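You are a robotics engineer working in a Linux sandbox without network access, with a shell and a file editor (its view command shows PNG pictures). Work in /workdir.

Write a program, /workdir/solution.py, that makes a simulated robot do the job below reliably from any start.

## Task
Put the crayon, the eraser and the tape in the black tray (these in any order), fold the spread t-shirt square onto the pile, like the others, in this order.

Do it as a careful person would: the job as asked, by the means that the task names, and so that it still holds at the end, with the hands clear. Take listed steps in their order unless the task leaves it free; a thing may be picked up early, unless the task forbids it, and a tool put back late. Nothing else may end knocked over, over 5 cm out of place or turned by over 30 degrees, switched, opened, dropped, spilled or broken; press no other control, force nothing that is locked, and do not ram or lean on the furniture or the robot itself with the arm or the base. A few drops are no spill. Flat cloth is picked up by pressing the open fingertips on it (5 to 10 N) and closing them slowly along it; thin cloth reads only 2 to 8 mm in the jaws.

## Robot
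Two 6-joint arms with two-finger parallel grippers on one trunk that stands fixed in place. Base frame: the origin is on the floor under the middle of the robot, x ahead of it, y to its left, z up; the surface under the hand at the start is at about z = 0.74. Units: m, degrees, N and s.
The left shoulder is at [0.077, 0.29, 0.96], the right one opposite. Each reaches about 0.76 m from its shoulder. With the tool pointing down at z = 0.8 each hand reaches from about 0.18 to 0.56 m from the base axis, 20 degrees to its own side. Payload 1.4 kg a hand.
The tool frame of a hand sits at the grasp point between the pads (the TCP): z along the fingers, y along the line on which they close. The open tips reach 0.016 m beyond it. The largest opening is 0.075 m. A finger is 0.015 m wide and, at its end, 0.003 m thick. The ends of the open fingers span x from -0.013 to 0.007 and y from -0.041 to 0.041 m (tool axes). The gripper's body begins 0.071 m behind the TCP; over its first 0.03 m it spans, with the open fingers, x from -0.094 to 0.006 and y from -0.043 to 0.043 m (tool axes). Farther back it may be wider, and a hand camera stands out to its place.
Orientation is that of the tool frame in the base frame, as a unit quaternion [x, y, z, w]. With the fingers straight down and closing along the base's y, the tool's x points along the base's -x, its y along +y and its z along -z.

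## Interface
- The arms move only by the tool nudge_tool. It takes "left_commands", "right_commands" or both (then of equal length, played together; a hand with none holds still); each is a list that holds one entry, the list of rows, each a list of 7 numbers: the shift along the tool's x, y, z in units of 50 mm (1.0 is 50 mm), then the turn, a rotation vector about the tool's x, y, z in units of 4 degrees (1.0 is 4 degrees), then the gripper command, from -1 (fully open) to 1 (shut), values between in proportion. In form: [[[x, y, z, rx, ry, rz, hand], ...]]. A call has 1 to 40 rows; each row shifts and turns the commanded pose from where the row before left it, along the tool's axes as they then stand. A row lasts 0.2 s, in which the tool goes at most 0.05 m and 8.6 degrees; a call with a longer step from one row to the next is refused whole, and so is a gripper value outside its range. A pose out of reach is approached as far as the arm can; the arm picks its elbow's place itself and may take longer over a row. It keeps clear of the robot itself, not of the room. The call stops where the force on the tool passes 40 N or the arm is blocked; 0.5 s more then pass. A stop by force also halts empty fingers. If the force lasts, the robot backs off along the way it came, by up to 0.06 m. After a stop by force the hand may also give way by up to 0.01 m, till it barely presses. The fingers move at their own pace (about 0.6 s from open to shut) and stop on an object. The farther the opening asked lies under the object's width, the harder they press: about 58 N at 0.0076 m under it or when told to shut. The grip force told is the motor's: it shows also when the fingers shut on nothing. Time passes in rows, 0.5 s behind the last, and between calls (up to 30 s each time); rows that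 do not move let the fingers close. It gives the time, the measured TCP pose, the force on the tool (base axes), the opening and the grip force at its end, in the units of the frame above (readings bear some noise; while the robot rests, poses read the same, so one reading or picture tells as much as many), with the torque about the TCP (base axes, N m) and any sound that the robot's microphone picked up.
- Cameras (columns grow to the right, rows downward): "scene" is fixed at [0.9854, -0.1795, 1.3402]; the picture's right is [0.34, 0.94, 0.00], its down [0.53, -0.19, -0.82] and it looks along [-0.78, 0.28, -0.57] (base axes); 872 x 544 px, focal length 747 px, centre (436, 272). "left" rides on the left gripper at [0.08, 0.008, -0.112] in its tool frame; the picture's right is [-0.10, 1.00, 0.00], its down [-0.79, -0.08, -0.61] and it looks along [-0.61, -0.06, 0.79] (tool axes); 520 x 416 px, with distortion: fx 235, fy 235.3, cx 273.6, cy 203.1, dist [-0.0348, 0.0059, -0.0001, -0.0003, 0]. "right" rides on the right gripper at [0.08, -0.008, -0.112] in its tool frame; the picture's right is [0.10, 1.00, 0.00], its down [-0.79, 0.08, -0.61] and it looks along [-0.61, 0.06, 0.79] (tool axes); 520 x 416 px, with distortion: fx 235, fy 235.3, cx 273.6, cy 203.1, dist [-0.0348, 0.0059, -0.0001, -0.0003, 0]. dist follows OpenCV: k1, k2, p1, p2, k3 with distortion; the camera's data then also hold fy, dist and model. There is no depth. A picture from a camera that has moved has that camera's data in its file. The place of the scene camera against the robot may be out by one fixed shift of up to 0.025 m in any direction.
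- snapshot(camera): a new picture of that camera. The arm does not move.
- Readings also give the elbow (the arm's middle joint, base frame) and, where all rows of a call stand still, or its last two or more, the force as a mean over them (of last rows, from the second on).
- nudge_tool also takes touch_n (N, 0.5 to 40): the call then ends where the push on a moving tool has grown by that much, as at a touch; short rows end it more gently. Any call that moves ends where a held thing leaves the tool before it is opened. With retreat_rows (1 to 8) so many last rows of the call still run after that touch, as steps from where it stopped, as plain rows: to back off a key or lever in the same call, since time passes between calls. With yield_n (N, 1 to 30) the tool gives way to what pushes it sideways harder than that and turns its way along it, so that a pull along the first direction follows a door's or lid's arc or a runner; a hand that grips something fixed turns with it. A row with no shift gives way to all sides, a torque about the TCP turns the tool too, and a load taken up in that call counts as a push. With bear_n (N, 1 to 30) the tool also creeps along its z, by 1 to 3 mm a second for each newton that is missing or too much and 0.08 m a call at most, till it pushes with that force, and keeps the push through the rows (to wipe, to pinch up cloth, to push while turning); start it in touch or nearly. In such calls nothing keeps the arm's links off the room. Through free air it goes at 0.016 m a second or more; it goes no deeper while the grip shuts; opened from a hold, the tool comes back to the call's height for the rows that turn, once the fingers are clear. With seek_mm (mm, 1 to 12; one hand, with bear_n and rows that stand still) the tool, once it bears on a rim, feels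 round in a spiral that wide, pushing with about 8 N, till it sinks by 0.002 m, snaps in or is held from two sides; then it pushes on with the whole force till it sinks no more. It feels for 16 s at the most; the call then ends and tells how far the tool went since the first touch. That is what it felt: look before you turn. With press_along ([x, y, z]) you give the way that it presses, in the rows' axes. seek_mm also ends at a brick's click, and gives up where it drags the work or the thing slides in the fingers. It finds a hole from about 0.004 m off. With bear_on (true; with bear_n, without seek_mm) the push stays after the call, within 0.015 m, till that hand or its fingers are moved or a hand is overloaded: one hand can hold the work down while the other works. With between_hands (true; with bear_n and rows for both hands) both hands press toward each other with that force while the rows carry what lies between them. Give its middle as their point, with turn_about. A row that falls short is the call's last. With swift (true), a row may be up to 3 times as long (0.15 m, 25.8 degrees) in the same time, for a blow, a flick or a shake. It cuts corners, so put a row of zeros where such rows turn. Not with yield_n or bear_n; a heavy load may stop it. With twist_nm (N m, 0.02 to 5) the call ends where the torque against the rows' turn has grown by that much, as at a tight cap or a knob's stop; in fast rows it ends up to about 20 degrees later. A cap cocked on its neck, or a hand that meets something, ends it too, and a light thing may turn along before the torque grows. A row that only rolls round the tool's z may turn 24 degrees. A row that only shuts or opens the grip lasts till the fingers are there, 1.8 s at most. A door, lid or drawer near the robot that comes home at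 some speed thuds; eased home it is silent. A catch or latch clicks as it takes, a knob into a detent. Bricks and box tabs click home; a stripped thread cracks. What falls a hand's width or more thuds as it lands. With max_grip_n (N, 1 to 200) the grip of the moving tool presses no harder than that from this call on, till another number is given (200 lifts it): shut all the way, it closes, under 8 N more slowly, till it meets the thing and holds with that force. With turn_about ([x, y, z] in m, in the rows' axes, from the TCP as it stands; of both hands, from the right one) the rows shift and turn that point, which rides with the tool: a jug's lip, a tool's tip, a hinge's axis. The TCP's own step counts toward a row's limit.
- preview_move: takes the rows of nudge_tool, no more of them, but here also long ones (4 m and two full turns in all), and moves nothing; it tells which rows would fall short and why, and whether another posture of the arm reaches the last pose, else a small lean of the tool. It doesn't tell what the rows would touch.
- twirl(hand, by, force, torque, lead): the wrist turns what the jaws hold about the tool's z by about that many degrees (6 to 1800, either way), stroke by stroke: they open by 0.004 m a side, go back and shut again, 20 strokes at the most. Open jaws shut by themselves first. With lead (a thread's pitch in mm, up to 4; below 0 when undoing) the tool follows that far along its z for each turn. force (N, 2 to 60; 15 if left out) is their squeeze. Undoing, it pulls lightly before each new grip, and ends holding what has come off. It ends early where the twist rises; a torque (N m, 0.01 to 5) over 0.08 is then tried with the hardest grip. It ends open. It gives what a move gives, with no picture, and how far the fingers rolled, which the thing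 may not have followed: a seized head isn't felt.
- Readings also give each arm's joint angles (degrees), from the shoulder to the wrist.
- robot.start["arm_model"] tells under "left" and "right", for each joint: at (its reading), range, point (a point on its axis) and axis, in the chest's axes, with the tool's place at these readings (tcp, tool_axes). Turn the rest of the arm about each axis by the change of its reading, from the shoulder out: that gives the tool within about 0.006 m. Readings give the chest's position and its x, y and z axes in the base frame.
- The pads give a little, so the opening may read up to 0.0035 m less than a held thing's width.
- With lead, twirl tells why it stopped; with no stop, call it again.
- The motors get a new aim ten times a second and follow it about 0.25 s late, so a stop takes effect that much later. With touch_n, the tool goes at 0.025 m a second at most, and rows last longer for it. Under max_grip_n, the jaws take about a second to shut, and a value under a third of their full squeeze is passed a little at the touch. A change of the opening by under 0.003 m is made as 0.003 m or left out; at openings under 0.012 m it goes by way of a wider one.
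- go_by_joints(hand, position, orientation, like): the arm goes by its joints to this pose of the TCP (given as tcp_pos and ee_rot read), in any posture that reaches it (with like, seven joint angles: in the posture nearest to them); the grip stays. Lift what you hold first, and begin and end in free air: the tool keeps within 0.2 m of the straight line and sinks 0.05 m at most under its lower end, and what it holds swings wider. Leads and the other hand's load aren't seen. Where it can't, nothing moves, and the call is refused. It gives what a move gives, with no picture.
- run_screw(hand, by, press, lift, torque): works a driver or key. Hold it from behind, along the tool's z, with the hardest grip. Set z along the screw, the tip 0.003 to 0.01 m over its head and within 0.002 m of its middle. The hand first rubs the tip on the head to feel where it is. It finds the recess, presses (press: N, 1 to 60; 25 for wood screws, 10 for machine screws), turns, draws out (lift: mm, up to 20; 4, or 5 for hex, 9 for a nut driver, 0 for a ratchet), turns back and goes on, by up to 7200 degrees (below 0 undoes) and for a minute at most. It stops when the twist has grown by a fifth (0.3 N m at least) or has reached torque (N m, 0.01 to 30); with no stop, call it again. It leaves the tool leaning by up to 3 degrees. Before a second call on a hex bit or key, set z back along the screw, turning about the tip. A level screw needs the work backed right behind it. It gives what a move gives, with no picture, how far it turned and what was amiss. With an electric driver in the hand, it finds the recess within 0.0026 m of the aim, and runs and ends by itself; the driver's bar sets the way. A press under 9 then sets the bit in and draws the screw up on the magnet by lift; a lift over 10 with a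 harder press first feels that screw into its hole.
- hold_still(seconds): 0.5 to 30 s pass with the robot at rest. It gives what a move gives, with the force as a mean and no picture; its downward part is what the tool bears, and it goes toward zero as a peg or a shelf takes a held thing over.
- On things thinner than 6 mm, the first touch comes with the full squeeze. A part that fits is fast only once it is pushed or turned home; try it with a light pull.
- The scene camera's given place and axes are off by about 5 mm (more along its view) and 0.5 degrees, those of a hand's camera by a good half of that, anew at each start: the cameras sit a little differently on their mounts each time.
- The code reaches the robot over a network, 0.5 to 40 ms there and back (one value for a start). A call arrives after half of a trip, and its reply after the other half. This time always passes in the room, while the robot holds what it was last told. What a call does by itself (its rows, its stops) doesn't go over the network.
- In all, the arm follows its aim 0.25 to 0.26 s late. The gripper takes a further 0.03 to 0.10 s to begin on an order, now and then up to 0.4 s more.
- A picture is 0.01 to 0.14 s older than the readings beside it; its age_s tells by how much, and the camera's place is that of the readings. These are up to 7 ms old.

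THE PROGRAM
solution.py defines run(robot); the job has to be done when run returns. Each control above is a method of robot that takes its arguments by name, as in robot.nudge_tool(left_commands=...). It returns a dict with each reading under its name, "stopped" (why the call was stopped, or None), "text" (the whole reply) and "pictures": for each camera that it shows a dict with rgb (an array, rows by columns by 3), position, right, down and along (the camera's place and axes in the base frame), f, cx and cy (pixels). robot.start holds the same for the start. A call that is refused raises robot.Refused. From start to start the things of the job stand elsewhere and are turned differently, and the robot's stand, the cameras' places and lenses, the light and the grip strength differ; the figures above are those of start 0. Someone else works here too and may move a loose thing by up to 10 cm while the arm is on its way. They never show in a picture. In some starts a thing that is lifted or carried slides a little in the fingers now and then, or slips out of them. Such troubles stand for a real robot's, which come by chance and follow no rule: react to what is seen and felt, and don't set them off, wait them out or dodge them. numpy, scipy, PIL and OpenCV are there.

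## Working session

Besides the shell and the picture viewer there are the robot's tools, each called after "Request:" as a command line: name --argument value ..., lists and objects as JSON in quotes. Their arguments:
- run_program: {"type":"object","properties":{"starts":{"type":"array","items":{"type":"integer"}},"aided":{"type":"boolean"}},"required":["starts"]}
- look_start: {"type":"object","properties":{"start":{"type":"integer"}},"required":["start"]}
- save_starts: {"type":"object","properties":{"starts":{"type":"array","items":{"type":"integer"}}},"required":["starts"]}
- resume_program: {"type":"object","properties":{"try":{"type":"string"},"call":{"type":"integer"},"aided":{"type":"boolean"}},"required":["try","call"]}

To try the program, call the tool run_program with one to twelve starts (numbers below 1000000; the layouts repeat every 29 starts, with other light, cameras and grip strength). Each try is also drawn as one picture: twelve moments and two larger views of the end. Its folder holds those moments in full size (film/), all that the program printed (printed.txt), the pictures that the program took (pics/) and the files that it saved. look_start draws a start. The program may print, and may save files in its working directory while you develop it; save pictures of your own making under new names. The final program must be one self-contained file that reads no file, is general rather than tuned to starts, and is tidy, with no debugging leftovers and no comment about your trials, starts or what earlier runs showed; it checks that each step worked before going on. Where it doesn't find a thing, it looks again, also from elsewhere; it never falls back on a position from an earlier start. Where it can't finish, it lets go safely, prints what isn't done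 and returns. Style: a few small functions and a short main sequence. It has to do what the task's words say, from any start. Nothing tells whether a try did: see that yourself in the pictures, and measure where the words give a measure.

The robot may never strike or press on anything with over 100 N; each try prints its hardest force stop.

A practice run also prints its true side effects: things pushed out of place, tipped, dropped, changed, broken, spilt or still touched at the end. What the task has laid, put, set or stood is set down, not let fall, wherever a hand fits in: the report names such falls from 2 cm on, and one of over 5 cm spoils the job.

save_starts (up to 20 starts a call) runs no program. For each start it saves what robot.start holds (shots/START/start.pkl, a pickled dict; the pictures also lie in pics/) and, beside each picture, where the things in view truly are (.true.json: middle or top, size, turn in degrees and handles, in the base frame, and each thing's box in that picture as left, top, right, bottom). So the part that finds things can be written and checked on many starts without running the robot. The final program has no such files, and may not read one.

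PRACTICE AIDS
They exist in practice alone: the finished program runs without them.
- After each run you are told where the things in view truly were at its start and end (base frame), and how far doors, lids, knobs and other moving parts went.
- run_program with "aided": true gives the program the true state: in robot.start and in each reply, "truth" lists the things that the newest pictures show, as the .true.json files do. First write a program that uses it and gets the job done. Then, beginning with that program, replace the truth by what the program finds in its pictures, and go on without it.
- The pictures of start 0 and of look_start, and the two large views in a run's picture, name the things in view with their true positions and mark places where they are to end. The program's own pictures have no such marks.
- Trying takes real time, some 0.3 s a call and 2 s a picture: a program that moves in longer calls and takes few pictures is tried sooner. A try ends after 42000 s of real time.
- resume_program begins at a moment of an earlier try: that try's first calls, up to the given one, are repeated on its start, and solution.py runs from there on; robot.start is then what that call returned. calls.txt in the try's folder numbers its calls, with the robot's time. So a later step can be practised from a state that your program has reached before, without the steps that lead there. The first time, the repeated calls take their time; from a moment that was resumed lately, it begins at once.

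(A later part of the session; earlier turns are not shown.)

View /workdir/dev/m1.png

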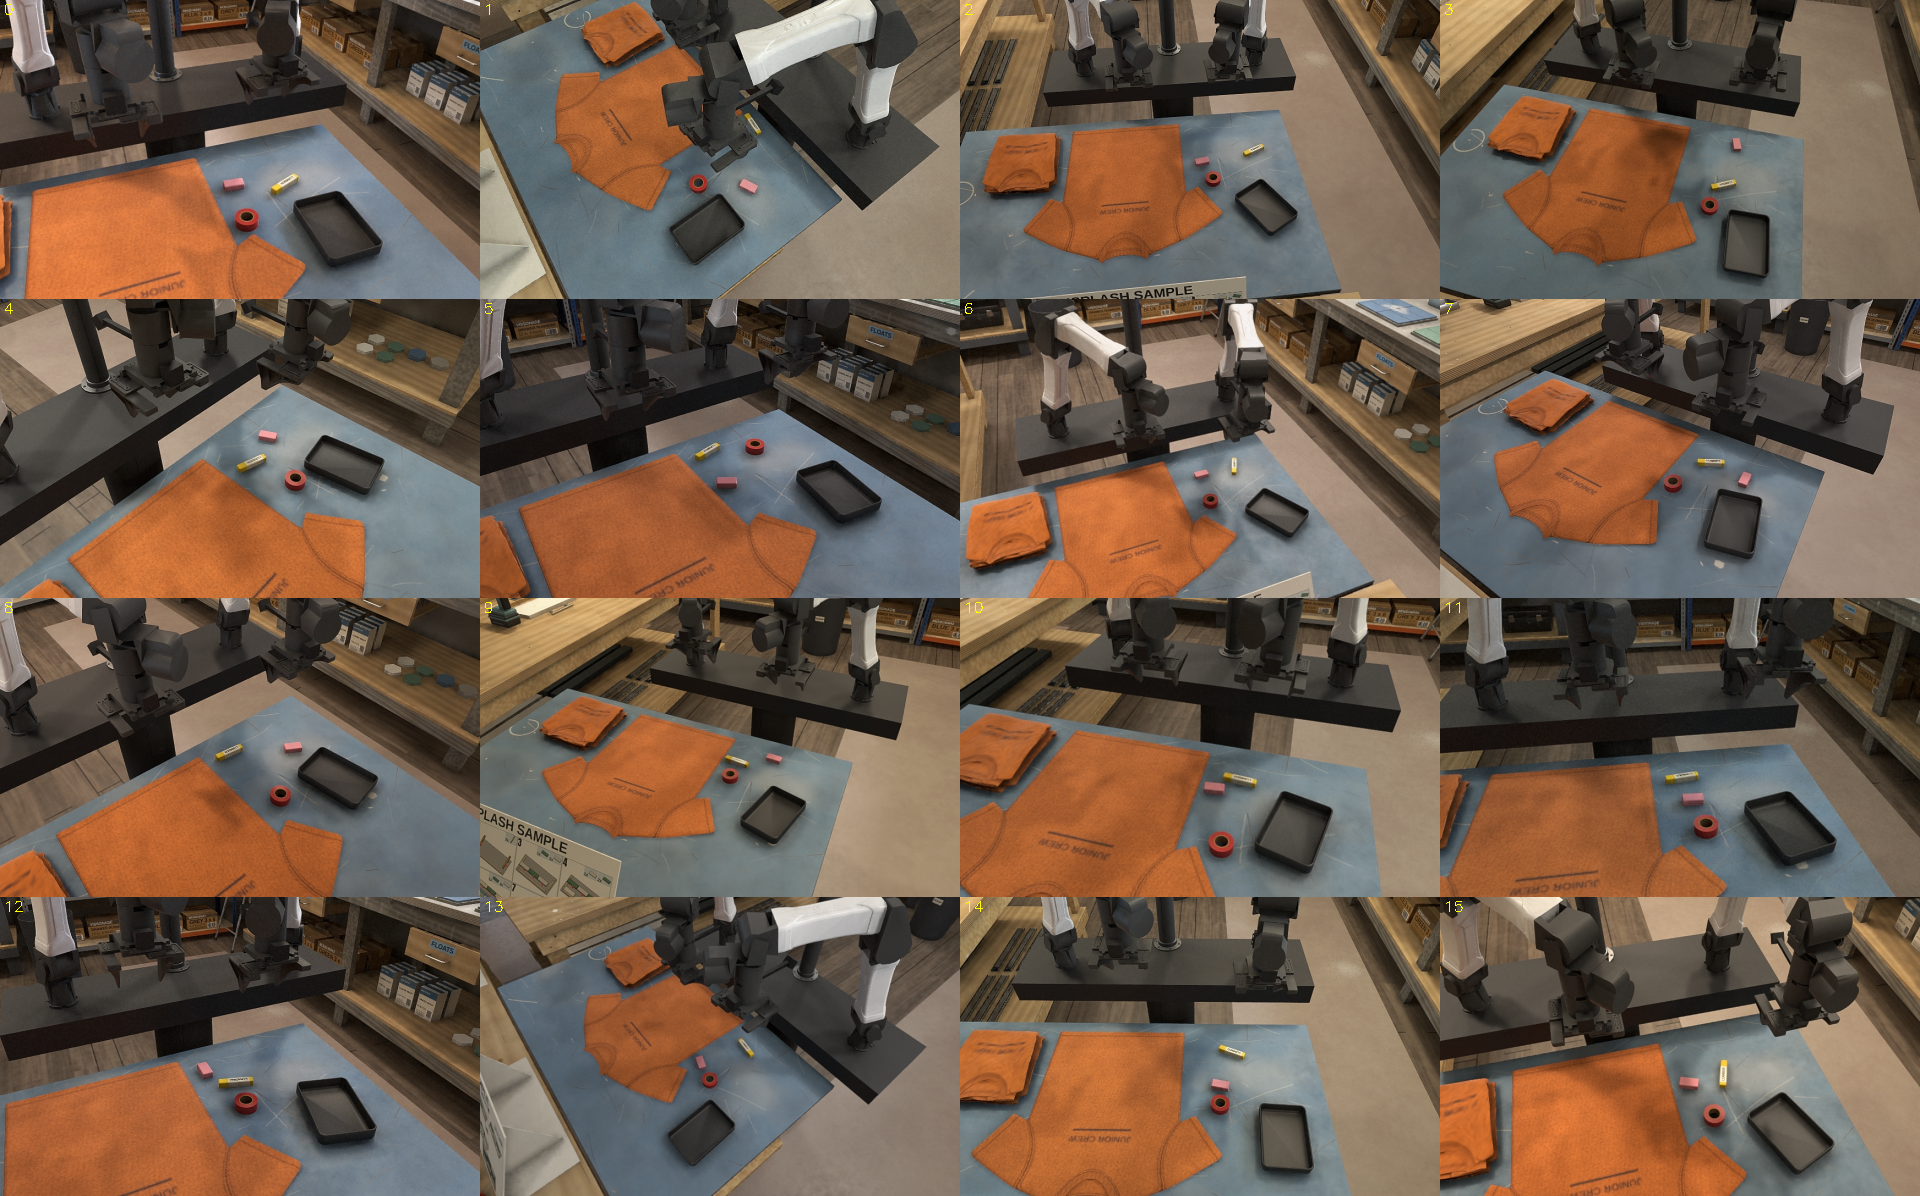

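View /workdir/dev/m2.png

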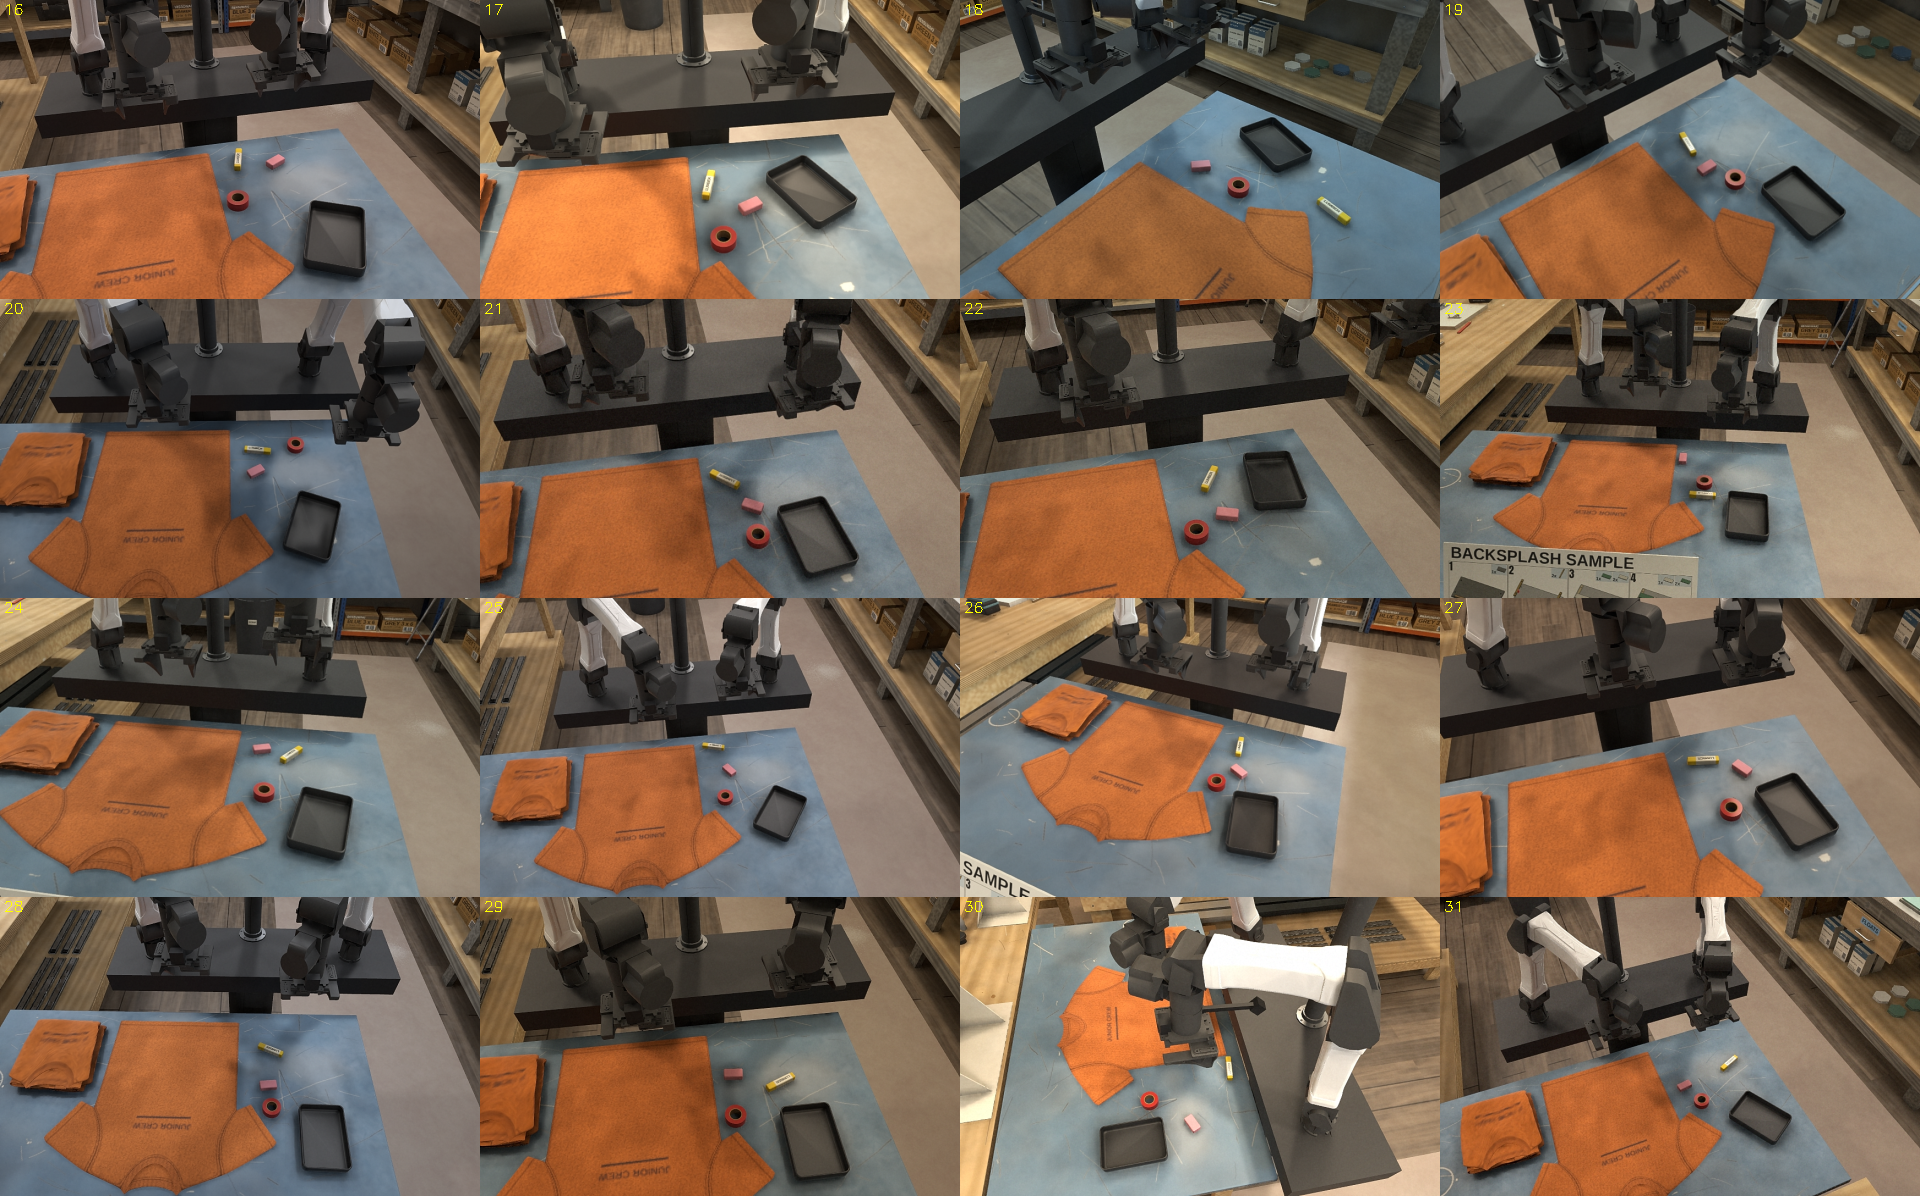

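Request:
look_start --start 28

```text
t: 0.0
left_tcp_pos: [0.3103, 0.1233, 0.9525]
left_ee_rot: [0.003, 1.0, -0.004, 0.0]
left_ft_force: [0.1, 0.2, 0.4]
left_wrist_torque: [0.02, -0.01, 0.03]
left_opening: 0.0751
left_grip_force: 0.0
left_joint angles: [30.9, 15.6, 0.0, 93.0, 71.2, 89.7, 30.6]
left_elbow: [0.1379, 0.253, 1.2141]
right_tcp_pos: [0.2918, -0.1612, 0.9927]
right_ee_rot: [-0.002, 1.0, 0.002, -0.002]
right_ft_force: [0.2, 0.8, -0.6]
right_wrist_torque: [-0.02, -0.04, 0.01]
right_opening: 0.0751
right_grip_force: 0.0
right_joint angles: [26.6, 8.1, 0.0, 93.0, 78.9, 89.8, 26.4]
right_elbow: [0.111, -0.274, 1.2211]
chest position: [0.0002, 0.0, 0.96]
chest axes: [[1.0, -0.0004, 0.0], [0.0004, 1.0, 0.0], [0.0, 0.0, 1.0]]
pictures: runs/003_start28/pics/000_scene.png, runs/003_start28/pics/000_right.png, runs/003_start28/pics/000_left.png
```

```bash
cd /workdir; cat > dev/ortho.py <<'E'
import cv2,numpy as np,pickle
def project(cam,P):
    d=P-np.asarray(cam['position'])
    x=d@np.asarray(cam['right']); y=d@np.asarray(cam['down']); z=d@np.asarray(cam['along'])
    z=np.where(z>1e-3,z,np.nan)
    x=x/z;y=y/z
    if cam.get('dist') is not None:
        k1,k2,p1,p2,k3=cam['dist']; r2=x*x+y*y
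        r2=np.where(r2<4,r2,np.nan)
        g=1+k1*r2+k2*r2**2+k3*r2**3
        x,y=x*g+2*p1*x*y+p2*(r2+2*x*x), y*g+p1*(r2+2*y*y)+2*p2*x*y
    return cam['f']*x+cam['cx'], cam.get('fy',cam['f'])*y+cam['cy']
def ortho(cam,z=0.742,x0=0.1,x1=0.9,y0=-0.75,y1=0.45,res=0.001):
    xs=np.arange(x1,x0,-res); ys=np.arange(y1,y0,-res)
    X,Y=np.meshgrid(xs,ys,indexing='ij')
    u,v=project(cam,np.dstack([X,Y,np.full_like(X,z)]))
    return cv2.remap(cam['rgb'],np.nan_to_num(u,nan=-9).astype('f4'),np.nan_to_num(v,nan=-9).astype('f4'),cv2.INTER_CUBIC)
def grid(im,x1=0.9,y1=0.45,res=0.001,step=0.1):
    im=im.copy()
    for x in np.arange(0,1.01,step):
        r=int(round((x1-x)/res)); cv2.line(im,(0,r),(im.shape[1],r),(255,255,255),1); cv2.putText(im,f'{x:.2f}',(2,r-2),0,0.4,(255,255,0),1)
    for y in np.arange(-1,1.01,step):
        c=int(round((y1-y)/res)); cv2.line(im,(c,0),(c,im.shape[0]),(255,255,255),1); cv2.putText(im,f'{y:.2f}',(c+2,12),0,0.4,(255,255,0),1)
    return im
E
python3 -c "
import sys; sys.path.insert(0,'dev')
from ortho import *
d=pickle.load(open('shots/28/start.pkl','rb'))
im=grid(ortho(d['pictures']['scene']))
cv2.imwrite('dev/o.png',im[...,::-1])
ims=[]
for s,(u0,v0) in [(28,(0,200)),(10,(0,170)),(24,(0,180)),(20,(0,210))]:
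    im=cv2.imread(f'shots/{s}/pics/000_scene.png')[v0:v0+190,u0:u0+220]
    ims.append(cv2.resize(im,None,fx=3,fy=3,interpolation=cv2.INTER_CUBIC))
cv2.imwrite('dev/p.png',np.vstack([np.hstack(ims[:2]),np.hstack(ims[2:])]))
"
```

```text
(no output)
```

View /workdir/dev/o.png

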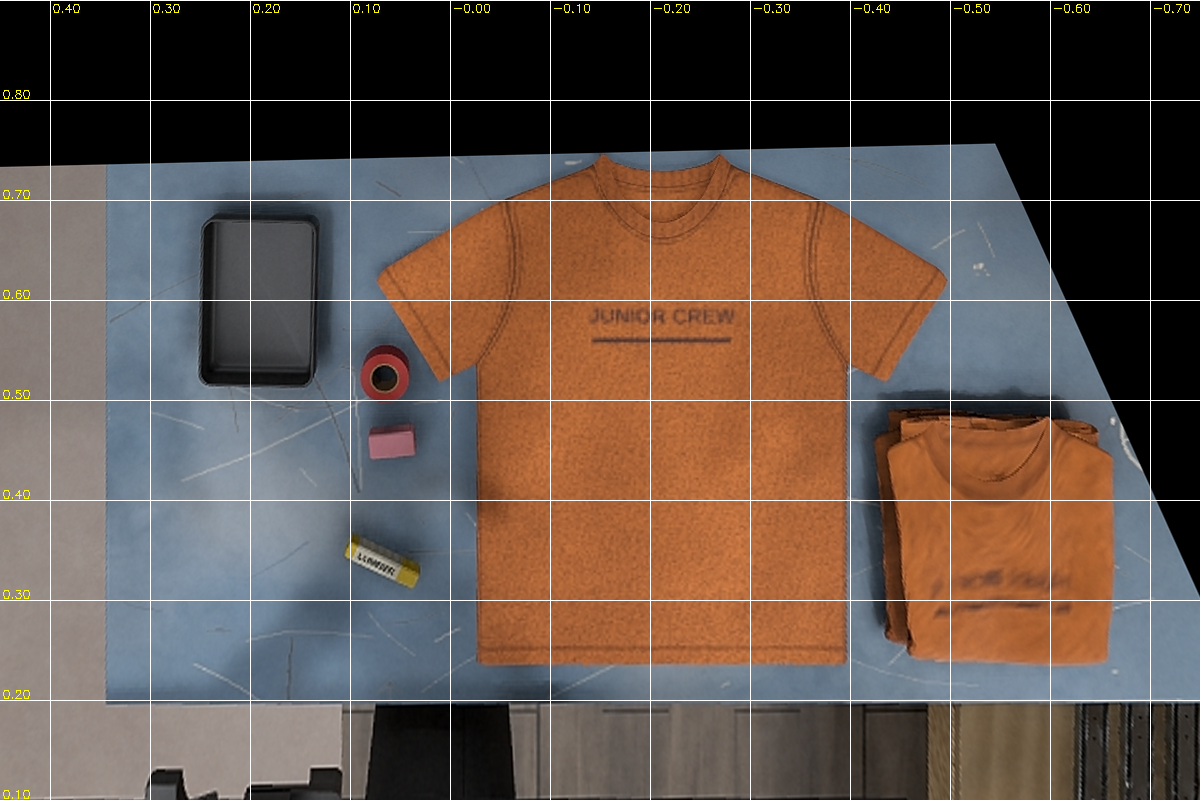

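View /workdir/dev/p.png

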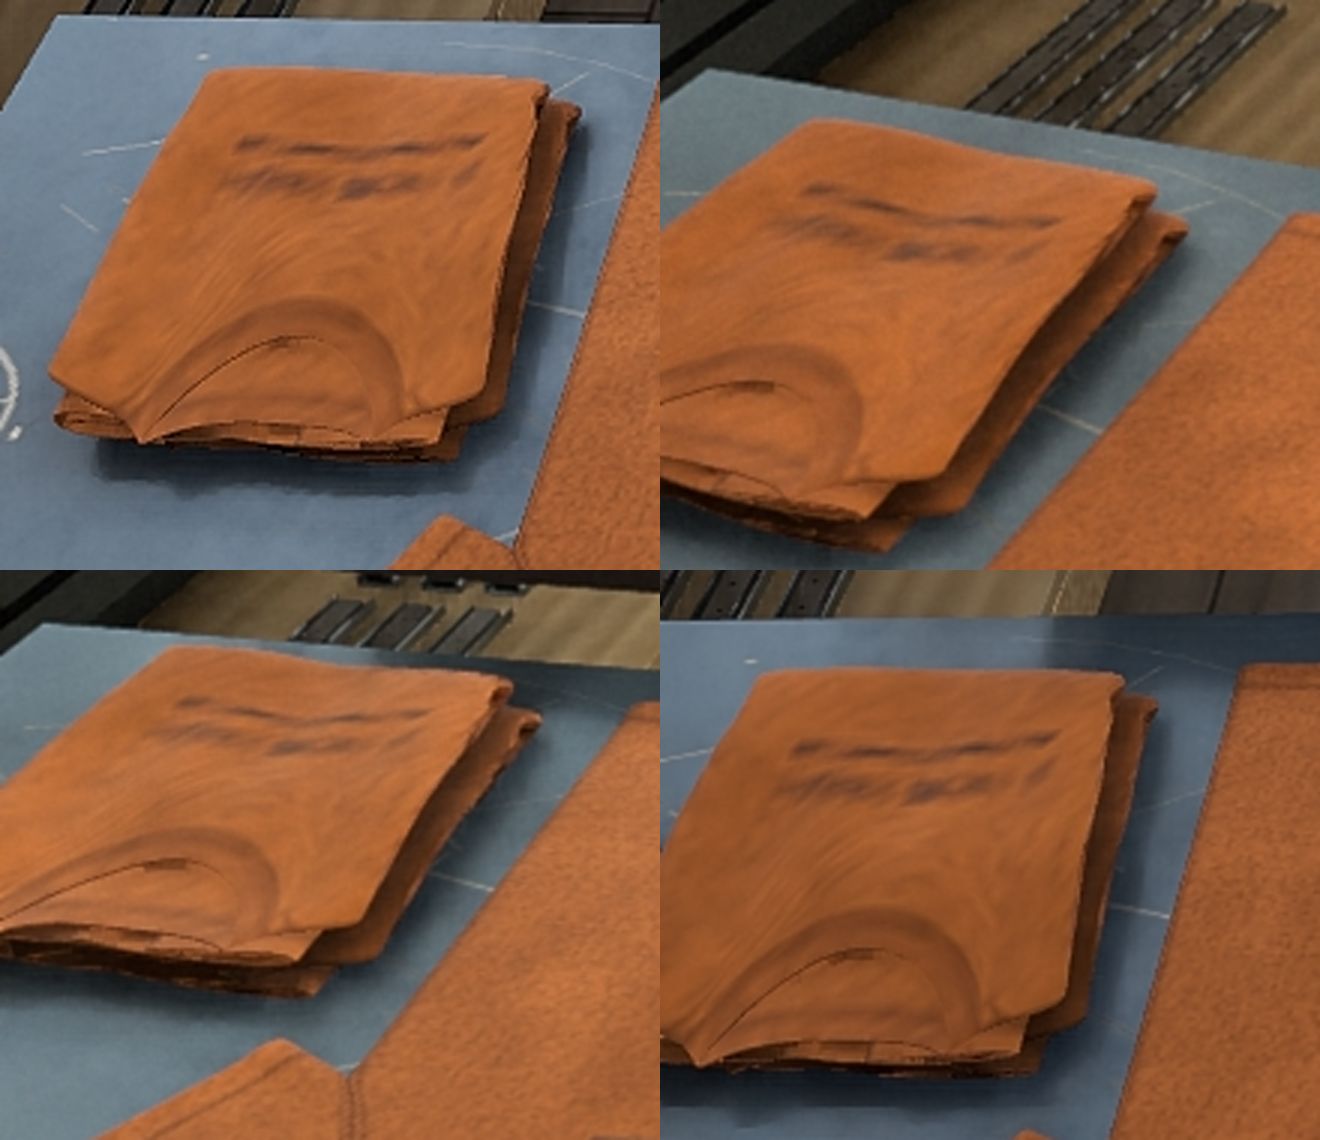

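```bash
cd /workdir; cat > dev/lib0.py <<'E'
import time, pickle
import numpy as np, cv2
from scipy.spatial.transform import Rotation as Rot, Slerp
np.set_printoptions(precision=4, suppress=True, linewidth=160)
BASE = {'left': np.array([0.06, 0.30]), 'right': np.array([0.06, -0.30])}
DOWN = Rot.from_quat([0, 1, 0, 0])

def ik(hand, p, R):
    M = R.as_matrix(); z = M[:, 2]
    w6 = np.asarray(p) - 0.1665 * z - 0.044 * M[:, 0]
    d = w6[:2] - BASE[hand]; az = np.arctan2(d[1], d[0])
    er = np.array([np.cos(az), np.sin(az), 0]); et = np.array([-np.sin(az), np.cos(az), 0])
    pitch = np.arctan2(z @ er, z[2]) % (2 * np.pi)
    q6 = np.arcsin(np.clip(z @ et, -1, 1))
    r = np.hypot(*d) - 0.02 - 0.074 * np.sin(pitch); h = w6[2] - 0.96 - 0.074 * np.cos(pitch)
    c = (r * r + h * h - 0.264 ** 2 - 0.2523 ** 2) / (2 * 0.264 * 0.2523)
    if abs(c) > 1: return None
    e = np.arccos(c)
    q2 = np.arctan2(r, h) - np.arctan2(0.2523 * np.sin(e), 0.264 + 0.2523 * np.cos(e))
    q4 = e + np.radians(13.77)
    x0 = np.cos(pitch) * er - np.sin(pitch) * np.array([0, 0, 1.])
    q7 = np.arctan2(np.cross(x0, M[:, 0]) @ z, x0 @ M[:, 0])
    return np.degrees([az, q2, q4, pitch - q2 - q4, q6, q7])

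def feasible(hand, p, R, elbow=30):
    q = ik(hand, p, R)
    return q is not None and elbow < q[2] < 170 and abs(q[3]) < 86 and abs(q[4]) < 80 and abs(q[5]) < 115 and -80 < q[1] < 112

def pose(yaw=0., lean=0., toward=0.):
    """fingers down, turned by yaw about z, tips leaned by lean toward the azimuth"""
    a = np.radians(toward)
    return Rot.from_rotvec(np.radians(lean) * np.array([np.sin(a), -np.cos(a), 0])) * Rot.from_euler('z', yaw, degrees=True) * DOWN

class Bot:
    def __init__(s, robot):
        s.r = robot; s.last = robot.start; s.n = 0
        s.cmd = {h: s.at(h) for h in BASE}
        s.grip = {h: (-1. if s.last[h + '_opening'] > 0.07 else 1. if s.last[h+'_grip_force']>5 else 1-2*s.last[h + '_opening']/0.075) for h in BASE}
    def at(s, h):
        return np.array(s.last[h + '_tcp_pos']), Rot.from_quat(s.last[h + '_ee_rot'])
    def show(s, tag, hs=('left', 'right')):
        for h in hs:
            p, R = s.at(h); c, C = s.cmd[h]
            print(f"{tag:10s} t={s.last['t']:.1f} {h[0]} p={p} err={np.round((p-c)*1000,1)} rot={np.round((R*C.inv()).as_rotvec(degrees=True),1)} F={s.last[h+'_ft_force']} op={s.last[h+'_opening']} gf={s.last[h+'_grip_force']} stop={s.last['stopped']} wall={time.time()-T0:.0f}")
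    def play(s, paths, **kw):
        """paths: hand -> list of (p, R, grip), one per row"""
        n = len(next(iter(paths.values())))
        for i in range(0, n, 40):
            args = {}
            for h, path in paths.items():
                p0, R0 = s.cmd[h]; rows = []
                for p, R, g in path[i:i + 40]:
                    rows.append([*(R0.inv().apply(p - p0) / 0.05), *((R0.inv() * R).as_rotvec(degrees=True) / 4), g])
                    p0, R0 = p, R
                args[h + '_commands'] = [[[float(v) for v in r] for r in rows]]
                s.cmd[h] = (p0, R0); s.grip[h] = g
            s.last = s.r.nudge_tool(**args, **kw)
            if s.last['stopped']:
                for h in paths: s.cmd[h] = s.at(h)
                break
        return s.last
    def line(s, h, p, R, g, n, frm=None):
        p0, R0 = frm or s.cmd[h]; g0 = s.grip[h]
        sl = Slerp([0, 1], Rot.concatenate([R0, R]))
        return [(p0 + (p - p0) * t, sl(t), g0 + (g - g0) * t) for t in np.arange(1, n + 1) / n]
    def go(s, step=0.04, n=1, left=None, right=None, **kw):
        goals = {}
        for h, t in (('left', left), ('right', right)):
            if t is None: continue
            t = tuple(t) + (None,) * (3 - len(t))
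            p = s.cmd[h][0] if t[0] is None else np.array(t[0], float); R = s.cmd[h][1] if t[1] is None else t[1]
            goals[h] = (p, R, s.grip[h] if t[2] is None else t[2])
            n = max(n, int(np.ceil(np.linalg.norm(p - s.cmd[h][0]) / step)), int(np.ceil(np.degrees((R * s.cmd[h][1].inv()).magnitude()) / 8)))
        return s.play({h: s.line(h, *g, n) for h, g in goals.items()}, **kw)
    def snap(s, cam):
        r = s.r.snapshot(camera=cam)
        if 'truth' in r:
            for t in r['truth'] if isinstance(r['truth'], list) else r['truth'].get('things', []):
                if t['name'] == 'orange t-shirt': print('   TRUTH', {k: v for k, v in t.items() if k not in ('box', 'name')})
        return r['pictures'][cam]
T0 = time.time()
E
cat > dev/e1.py <<'E'
def run(robot):
    b = Bot(robot)
    print(type(robot.start.get('truth')))
    for h in BASE: print(ik(h, *b.at(h)), b.last[h + '_joint angles'])
    b.show('start')
    b.go(right=([0.40, -0.33, 0.85], pose(0)), left=([0.30, 0.2, 0.95], pose(0)))
    print(b.last['text']); print(b.last.keys(), b.last['pictures'].keys())
    b.show('m1')
    for i in range(3):
        b.go(right=(None,), n=1); b.show('still', ['right'])
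    b.go(right=([0.40, -0.33, 0.79], pose(0))); b.show('m2', ['right'])
    b.snap('right')
    b.go(right=([0.40, -0.33, 0.74], pose(0)), step=0.005, touch_n=3); b.show('touch', ['right']); print(b.last['text'])
    b.snap('right')
    b.go(right=(None,), n=5, bear_n=7); b.show('bear', ['right']); print(b.last['text'])
    b.go(right=(None, None, 1), n=12, bear_n=7); b.show('close', ['right']); print(b.last['text'])
    b.snap('right'); b.snap('scene')
    b.cmd['right'] = b.at('right')
    b.go(right=([0.40, -0.33, 0.85],), step=0.02); b.show('lift', ['right'])
    b.snap('right'); b.snap('scene')
    b.go(right=([0.40, -0.33, 0.97],), step=0.02); b.show('lift', ['right'])
    b.snap('left'); b.snap('scene')
    b.go(right=([0.40, -0.25, 0.78],), step=0.02); b.show('down', ['right'])
    b.go(right=(None, None, -1), n=4); b.show('open', ['right'])
    b.go(right=([0.30, -0.3, 1.0],)); b.show('up', ['right'])
    b.snap('right'); b.snap('scene')
E
cat dev/lib0.py dev/e1.py > solution.py
```

```text
(no output)
```

Request:
run_program --starts '[28]' --aided true

```text
start 28: the program ran to its end; ended at 24 s after 23 calls; force stops 0; side effects: none; picture: runs/004_start28/film.png
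truly, at the start (base frame, m): crayon middle [0.349, 0.055, 0.748], turned -115.0 degrees; black tray top [0.608, 0.173, 0.744], turned -91.0 degrees; eraser middle [0.465, 0.046, 0.748], turned -84.0 degrees; tape middle [0.533, 0.052, 0.749], turned -93.0 degrees; orange t-shirt middle [0.504, -0.22, 0.742], its own corners (two of the hem, then the upper outer ends) [[0.244, -0.038, 0.742], [0.244, -0.402, 0.743], [0.631, -0.495, 0.743], [0.631, 0.054, 0.743]], the middle of its top edge [0.728, -0.22, 0.742], 100% lying open; tray middle [0.608, 0.173, 0.754], turned -91.0 degrees
truly, at the end (base frame, m): crayon middle [0.349, 0.055, 0.748], turned -115.0 degrees; black tray top [0.608, 0.173, 0.744], turned -91.0 degrees; eraser middle [0.465, 0.046, 0.748], turned -84.0 degrees; tape middle [0.533, 0.052, 0.749], turned -93.0 degrees; orange t-shirt middle [0.449, -0.265, 0.753], its own corners (two of the hem, then the upper outer ends) [[0.248, -0.276, 0.742], [0.31, -0.341, 0.748], [0.451, -0.419, 0.744], [0.53, -0.052, 0.742]], the middle of its top edge [0.629, -0.326, 0.742], 46% lying open; folded orange t-shirt middle [0.382, -0.536, 0.771], turned -89.0 degrees; folded orange t-shirt middle [0.379, -0.533, 0.75], turned -91.0 degrees; tray middle [0.608, 0.173, 0.754], turned -91.0 degrees
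27, 0.742], [0.725, -0.305, 0.743], [0.582, 0.027, 0.743], [0.226, -0.115, 0.742]], 'top_z': 0.85, 'own_corners': [[0.226, -0.115, 0.742], [0.345, -0.427, 0.742], [0.566, -0.492, 0.742], [0.593, 0.021, 0.742]], 'lies_open': 0.86, 'neck': [0.705, -0.248, 0.742]}
   TRUTH {'centre': [0.487, -0.248, 0.758], 'corners': [[0.345, -0.427, 0.742], [0.725, -0.305, 0.743], [0.582, 0.027, 0.743], [0.226, -0.115, 0.742]], 'top_z': 0.85, 'own_corners': [[0.226, -0.115, 0.742], [0.345, -0.427, 0.742], [0.566, -0.492, 0.742], [0.593, 0.021, 0.742]], 'lies_open': 0.86, 'neck': [0.705, -0.248, 0.742]}
lift       t=17.5 r p=[ 0.3984 -0.3278  0.963 ] err=[-1.6  2.2 -7. ] rot=[ 0.  -0.1  0.1] F=[-0.2, 0.3, -2.3] op=0.0047 gf=50.4 stop=None wall=253
   TRUTH {'centre': [0.449, -0.285, 0.807], 'corners': [[0.474, -0.427, 0.752], [0.634, -0.385, 0.742], [0.519, -0.046, 0.743], [0.248, -0.274, 0.742]], 'top_z': 0.969, 'own_corners': [[0.248, -0.274, 0.742], [0.385, -0.385, 0.832], [0.469, -0.42, 0.743], [0.53, -0.052, 0.742]], 'lies_open': 0.49, 'neck': [0.629, -0.325, 0.742]}
   TRUTH {'centre': [0.449, -0.285, 0.807], 'corners': [[0.474, -0.427, 0.752], [0.634, -0.385, 0.742], [0.519, -0.046, 0.743], [0.248, -0.274, 0.742]], 'top_z': 0.969, 'own_corners': [[0.248, -0.274, 0.742], [0.384, -0.385, 0.832], [0.469, -0.42, 0.743], [0.53, -0.052, 0.742]], 'lies_open': 0.49, 'neck': [0.629, -0.325, 0.742]}
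down       t=20.3 r p=[ 0.4002 -0.2506  0.778 ] err=[ 0.2 -0.6 -2. ] rot=[-0.1 -0.1  0.3] F=[0.2, -0.9, 3.4] op=0.0047 gf=51.3 stop=None wall=322
open       t=21.6 r p=[ 0.4001 -0.2515  0.7766] err=[ 0.1 -1.5 -3.4] rot=[-0.7 -0.3  0.5] F=[1.0, -0.5, 0.3] op=0.0751 gf=0.1 stop=None wall=351
up         t=23.5 r p=[ 0.2994 -0.299   0.9928] err=[-0.6  1.  -7.2] rot=[-0.7 -0.3  0. ] F=[-0.1, 0.4, -2.1] op=0.0751 gf=0.1 stop=None wall=381
   TRUTH {'centre': [0.449, -0.265, 0.753], 'corners': [[0.462, -0.424, 0.746], [0.636, -0.364, 0.749], [0.519, -0.046, 0.743], [0.248, -0.276, 0.742]], 'top_z': 0.801, 'own_corners': [[0.248, -0.276, 0.742], [0.31, -0.341, 0.748], [0.451, -0.419, 0.744], [0.53, -0.052, 0.742]], 'lies_open': 0.46, 'neck': [0.629, -0.326, 0.742]}
   TRUTH {'centre': [0.449, -0.265, 0.753], 'corners': [[0.462, -0.424, 0.746], [0.636, -0.364, 0.749], [0.519, -0.046, 0.743], [0.248, -0.276, 0.742]], 'top_z': 0.801, 'own_corners': [[0.248, -0.276, 0.742], [0.31, -0.341, 0.748], [0.451, -0.419, 0.744], [0.53, -0.052, 0.742]], 'lies_open': 0.46, 'neck': [0.629, -0.326, 0.742]}
```

```bash
cd /workdir; ls -R runs/004_start28 | head -60; grep -v TRUTH runs/004_start28/printed.txt | grep -v '^left_\|^chest\|elbow' | cut -c1-260; cat runs/004_start28/calls.txt | cut -c1-150
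```

```text
runs/004_start28:
calls.txt
film
film.png
pics
printed.txt
solution.py

runs/004_start28/film:
00_0s.png
01_5s.png
02_5s.png
03_14s.png
04_14s.png
05_16s.png
06_16s.png
07_18s.png
08_24s.png
09_24s.png
10_24s.png
11_24s.png

runs/004_start28/pics:
000_left.json
000_left.png
000_right.json
000_right.png
000_scene.json
000_scene.png
007_right.json
007_right.png
009_right.json
009_right.png
013_right.json
013_right.png
014_scene.json
014_scene.png
016_right.json
016_right.png
017_scene.json
017_scene.png
019_left.json
019_left.png
020_scene.json
020_scene.png
025_right.json
025_right.png
026_scene.json
026_scene.png
<class 'list'>
[-30.8276  15.6062  93.0003  71.1598  -0.3943 -30.4846] [30.9, 15.6, 0.0, 93.0, 71.2, 89.7, 30.6]
[26.578   8.1085 93.0124 78.9821  0.3073 26.3486] [26.6, 8.1, 0.0, 93.0, 78.9, 89.8, 26.4]
start      t=0.0 l p=[0.3103 0.1233 0.9525] err=[0. 0. 0.] rot=[0. 0. 0.] F=[0.1, 0.2, 0.4] op=0.0751 gf=0.0 stop=None wall=0
start      t=0.0 r p=[ 0.2918 -0.1612  0.9927] err=[0. 0. 0.] rot=[0. 0. 0.] F=[0.2, 0.8, -0.6] op=0.0751 gf=0.0 stop=None wall=0
t: 2.0
right_tcp_pos: [0.3987, -0.331, 0.8517]
right_ee_rot: [0.003, 1.0, -0.001, -0.003]
right_ft_force: [-4.1, 0.8, 0.3]
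right_wrist_torque: [-0.03, 0.04, -0.03]
right_opening: 0.0751
right_grip_force: 0.1
right_joint angles: [-4.6, 30.1, 0.0, 96.3, 53.9, 90.1, -4.3]
left joints allow a turn about the tool's z of: [140.0, -100.0]
right joints allow a turn about the tool's z of: [130.0, -110.0]
m1         t=2.0 l p=[0.2988 0.2    0.9501] err=[-1.2  0.   0.1] rot=[-0.1  0.1  0.5] F=[3.4, -2.2, 0.3] op=0.0751 gf=0.0 stop=None wall=5
m1         t=2.0 r p=[ 0.3987 -0.331   0.8517] err=[-1.3 -1.   1.7] rot=[-0.1  0.3 -0.3] F=[-4.1, 0.8, 0.3] op=0.0751 gf=0.1 stop=None wall=5
still      t=2.7 r p=[ 0.3992 -0.3311  0.851 ] err=[-0.8 -1.1  1. ] rot=[-0.1  0.3 -0.3] F=[-3.2, 0.1, 0.0] op=0.0751 gf=0.1 stop=None wall=6
still      t=3.4 r p=[ 0.3992 -0.3311  0.851 ] err=[-0.8 -1.1  1. ] rot=[-0.1  0.3 -0.3] F=[-2.5, -0.4, 0.5] op=0.0751 gf=0.0 stop=None wall=7
still      t=4.1 r p=[ 0.3992 -0.3311  0.851 ] err=[-0.8 -1.1  1. ] rot=[-0.1  0.3 -0.3] F=[-2.5, 0.0, 0.0] op=0.0751 gf=0.1 stop=None wall=9
m2         t=5.1 r p=[ 0.4011 -0.3318  0.7929] err=[ 1.1 -1.8  2.9] rot=[-0.1 -0.  -0.3] F=[0.2, 0.1, 1.5] op=0.0751 gf=0.2 stop=None wall=11
touch      t=7.5 r p=[ 0.3999 -0.3312  0.7584] err=[0. 0. 0.] rot=[0. 0. 0.] F=[1.3, 0.0, 1.4] op=0.0751 gf=0.0 stop=stopped in row 9 (right hand): the force on the tool changed by as much as was asked; the commanded pose now lies on the row's line, as far alo
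t: 7.5
right_tcp_pos: [0.3999, -0.3312, 0.7584]
right_ee_rot: [0.002, 1.0, -0.001, -0.002]
right_ft_force: [1.3, 0.0, 1.4]
right_wrist_torque: [0.02, 0.01, -0.07]
right_opening: 0.0751
right_grip_force: 0.0
right_joint angles: [-4.6, 40.7, 0.0, 102.8, 36.6, 90.1, -4.4]
right joints allow a turn about the tool's z of: [120.0, -110.0]
stopped in row 9 (right hand): the force on the tool changed by as much as was asked; the commanded pose now lies on the row's line, as far along as the tool got
bear       t=9.0 r p=[ 0.3998 -0.3307  0.7571] err=[-0.1  0.5 -1.3] rot=[ 0.1 -0.  -0. ] F=[0.1, -0.7, 9.3] op=0.0749 gf=0.0 stop=None wall=61
t: 9.0
right_tcp_pos: [0.3998, -0.3307, 0.7571]
right_ee_rot: [0.002, 1.0, 0.0, -0.002]
right_ft_force: [0.1, -0.7, 9.3]
right_mean force: [-0.48, -0.81, 8.7]
right_wrist_torque: [0.3, -0.07, -0.01]
right_opening: 0.0749
right_grip_force: 0.0
right_joint angles: [-4.6, 40.9, 0.0, 102.9, 36.4, 90.0, -4.4]
right joints allow a turn about the tool's z of: [120.0, -110.0]
close      t=14.2 r p=[ 0.3989 -0.3288  0.7573] err=[-1.   2.4 -1.1] rot=[ 0.5  0.2 -0. ] F=[-1.7, 0.2, 6.9] op=0.0047 gf=50.9 stop=None wall=171
t: 14.2
right_tcp_pos: [0.3989, -0.3288, 0.7573]
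right_ee_rot: [0.002, 1.0, 0.003, -0.004]
right_ft_force: [-1.7, 0.2, 6.9]
right_mean force: [0.71, -0.06, 9.07]
right_wrist_torque: [0.08, -0.07, 0.03]
right_opening: 0.0047
right_grip_force: 50.9
right_joint angles: [-4.4, 40.9, 0.0, 103.0, 36.5, 89.7, -4.2]
right joints allow a turn about the tool's z of: [120.0, -110.0]
lift       t=15.7 r p=[ 0.4011 -0.3287  0.8435] err=[ 1.1  1.3 -6.5] rot=[-0.  -0.2 -0. ] F=[0.8, -0.2, -2.1] op=0.0047 gf=51.4 stop=None wall=211
lift       t=17.5 r p=[ 0.3984 -0.3278  0.963 ] err=[-1.6  2.2 -7. ] rot=[ 0.  -0.1  0.1] F=[-0.2, 0.3, -2.3] op=0.0047 gf=50.4 stop=None wall=253
down       t=20.3 r p=[ 0.4002 -0.2506  0.778 ] err=[ 0.2 -0.6 -2. ] rot=[-0.1 -0.1  0.3] F=[0.2, -0.9, 3.4] op=0.0047 gf=51.3 stop=None wall=322
open       t=21.6 r p=[ 0.4001 -0.2515  0.7766] err=[ 0.1 -1.5 -3.4] rot=[-0.7 -0.3  0.5] F=[1.0, -0.5, 0.3] op=0.0751 gf=0.1 stop=None wall=351
up         t=23.5 r p=[ 0.2994 -0.299   0.9928] err=[-0.6  1.  -7.2] rot=[-0.7 -0.3  0. ] F=[-0.1, 0.4, -2.1] op=0.0751 gf=0.1 stop=None wall=381
1 2.0 s nudge_tool
2 2.7 s nudge_tool
3 3.4 s nudge_tool
4 4.1 s nudge_tool
5 5.1 s nudge_tool
6 5.1 s snapshot
7 7.5 s nudge_tool
8 7.5 s snapshot
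9 9.0 s nudge_tool
10 14.2 s nudge_tool
11 14.2 s snapshot
12 14.2 s snapshot
13 15.7 s nudge_tool
14 15.7 s snapshot
15 15.8 s snapshot
16 17.5 s nudge_tool
17 17.5 s snapshot
18 17.5 s snapshot
19 20.3 s nudge_tool
20 21.6 s nudge_tool
21 23.5 s nudge_tool
22 23.5 s snapshot
23 23.6 s snapshot
```

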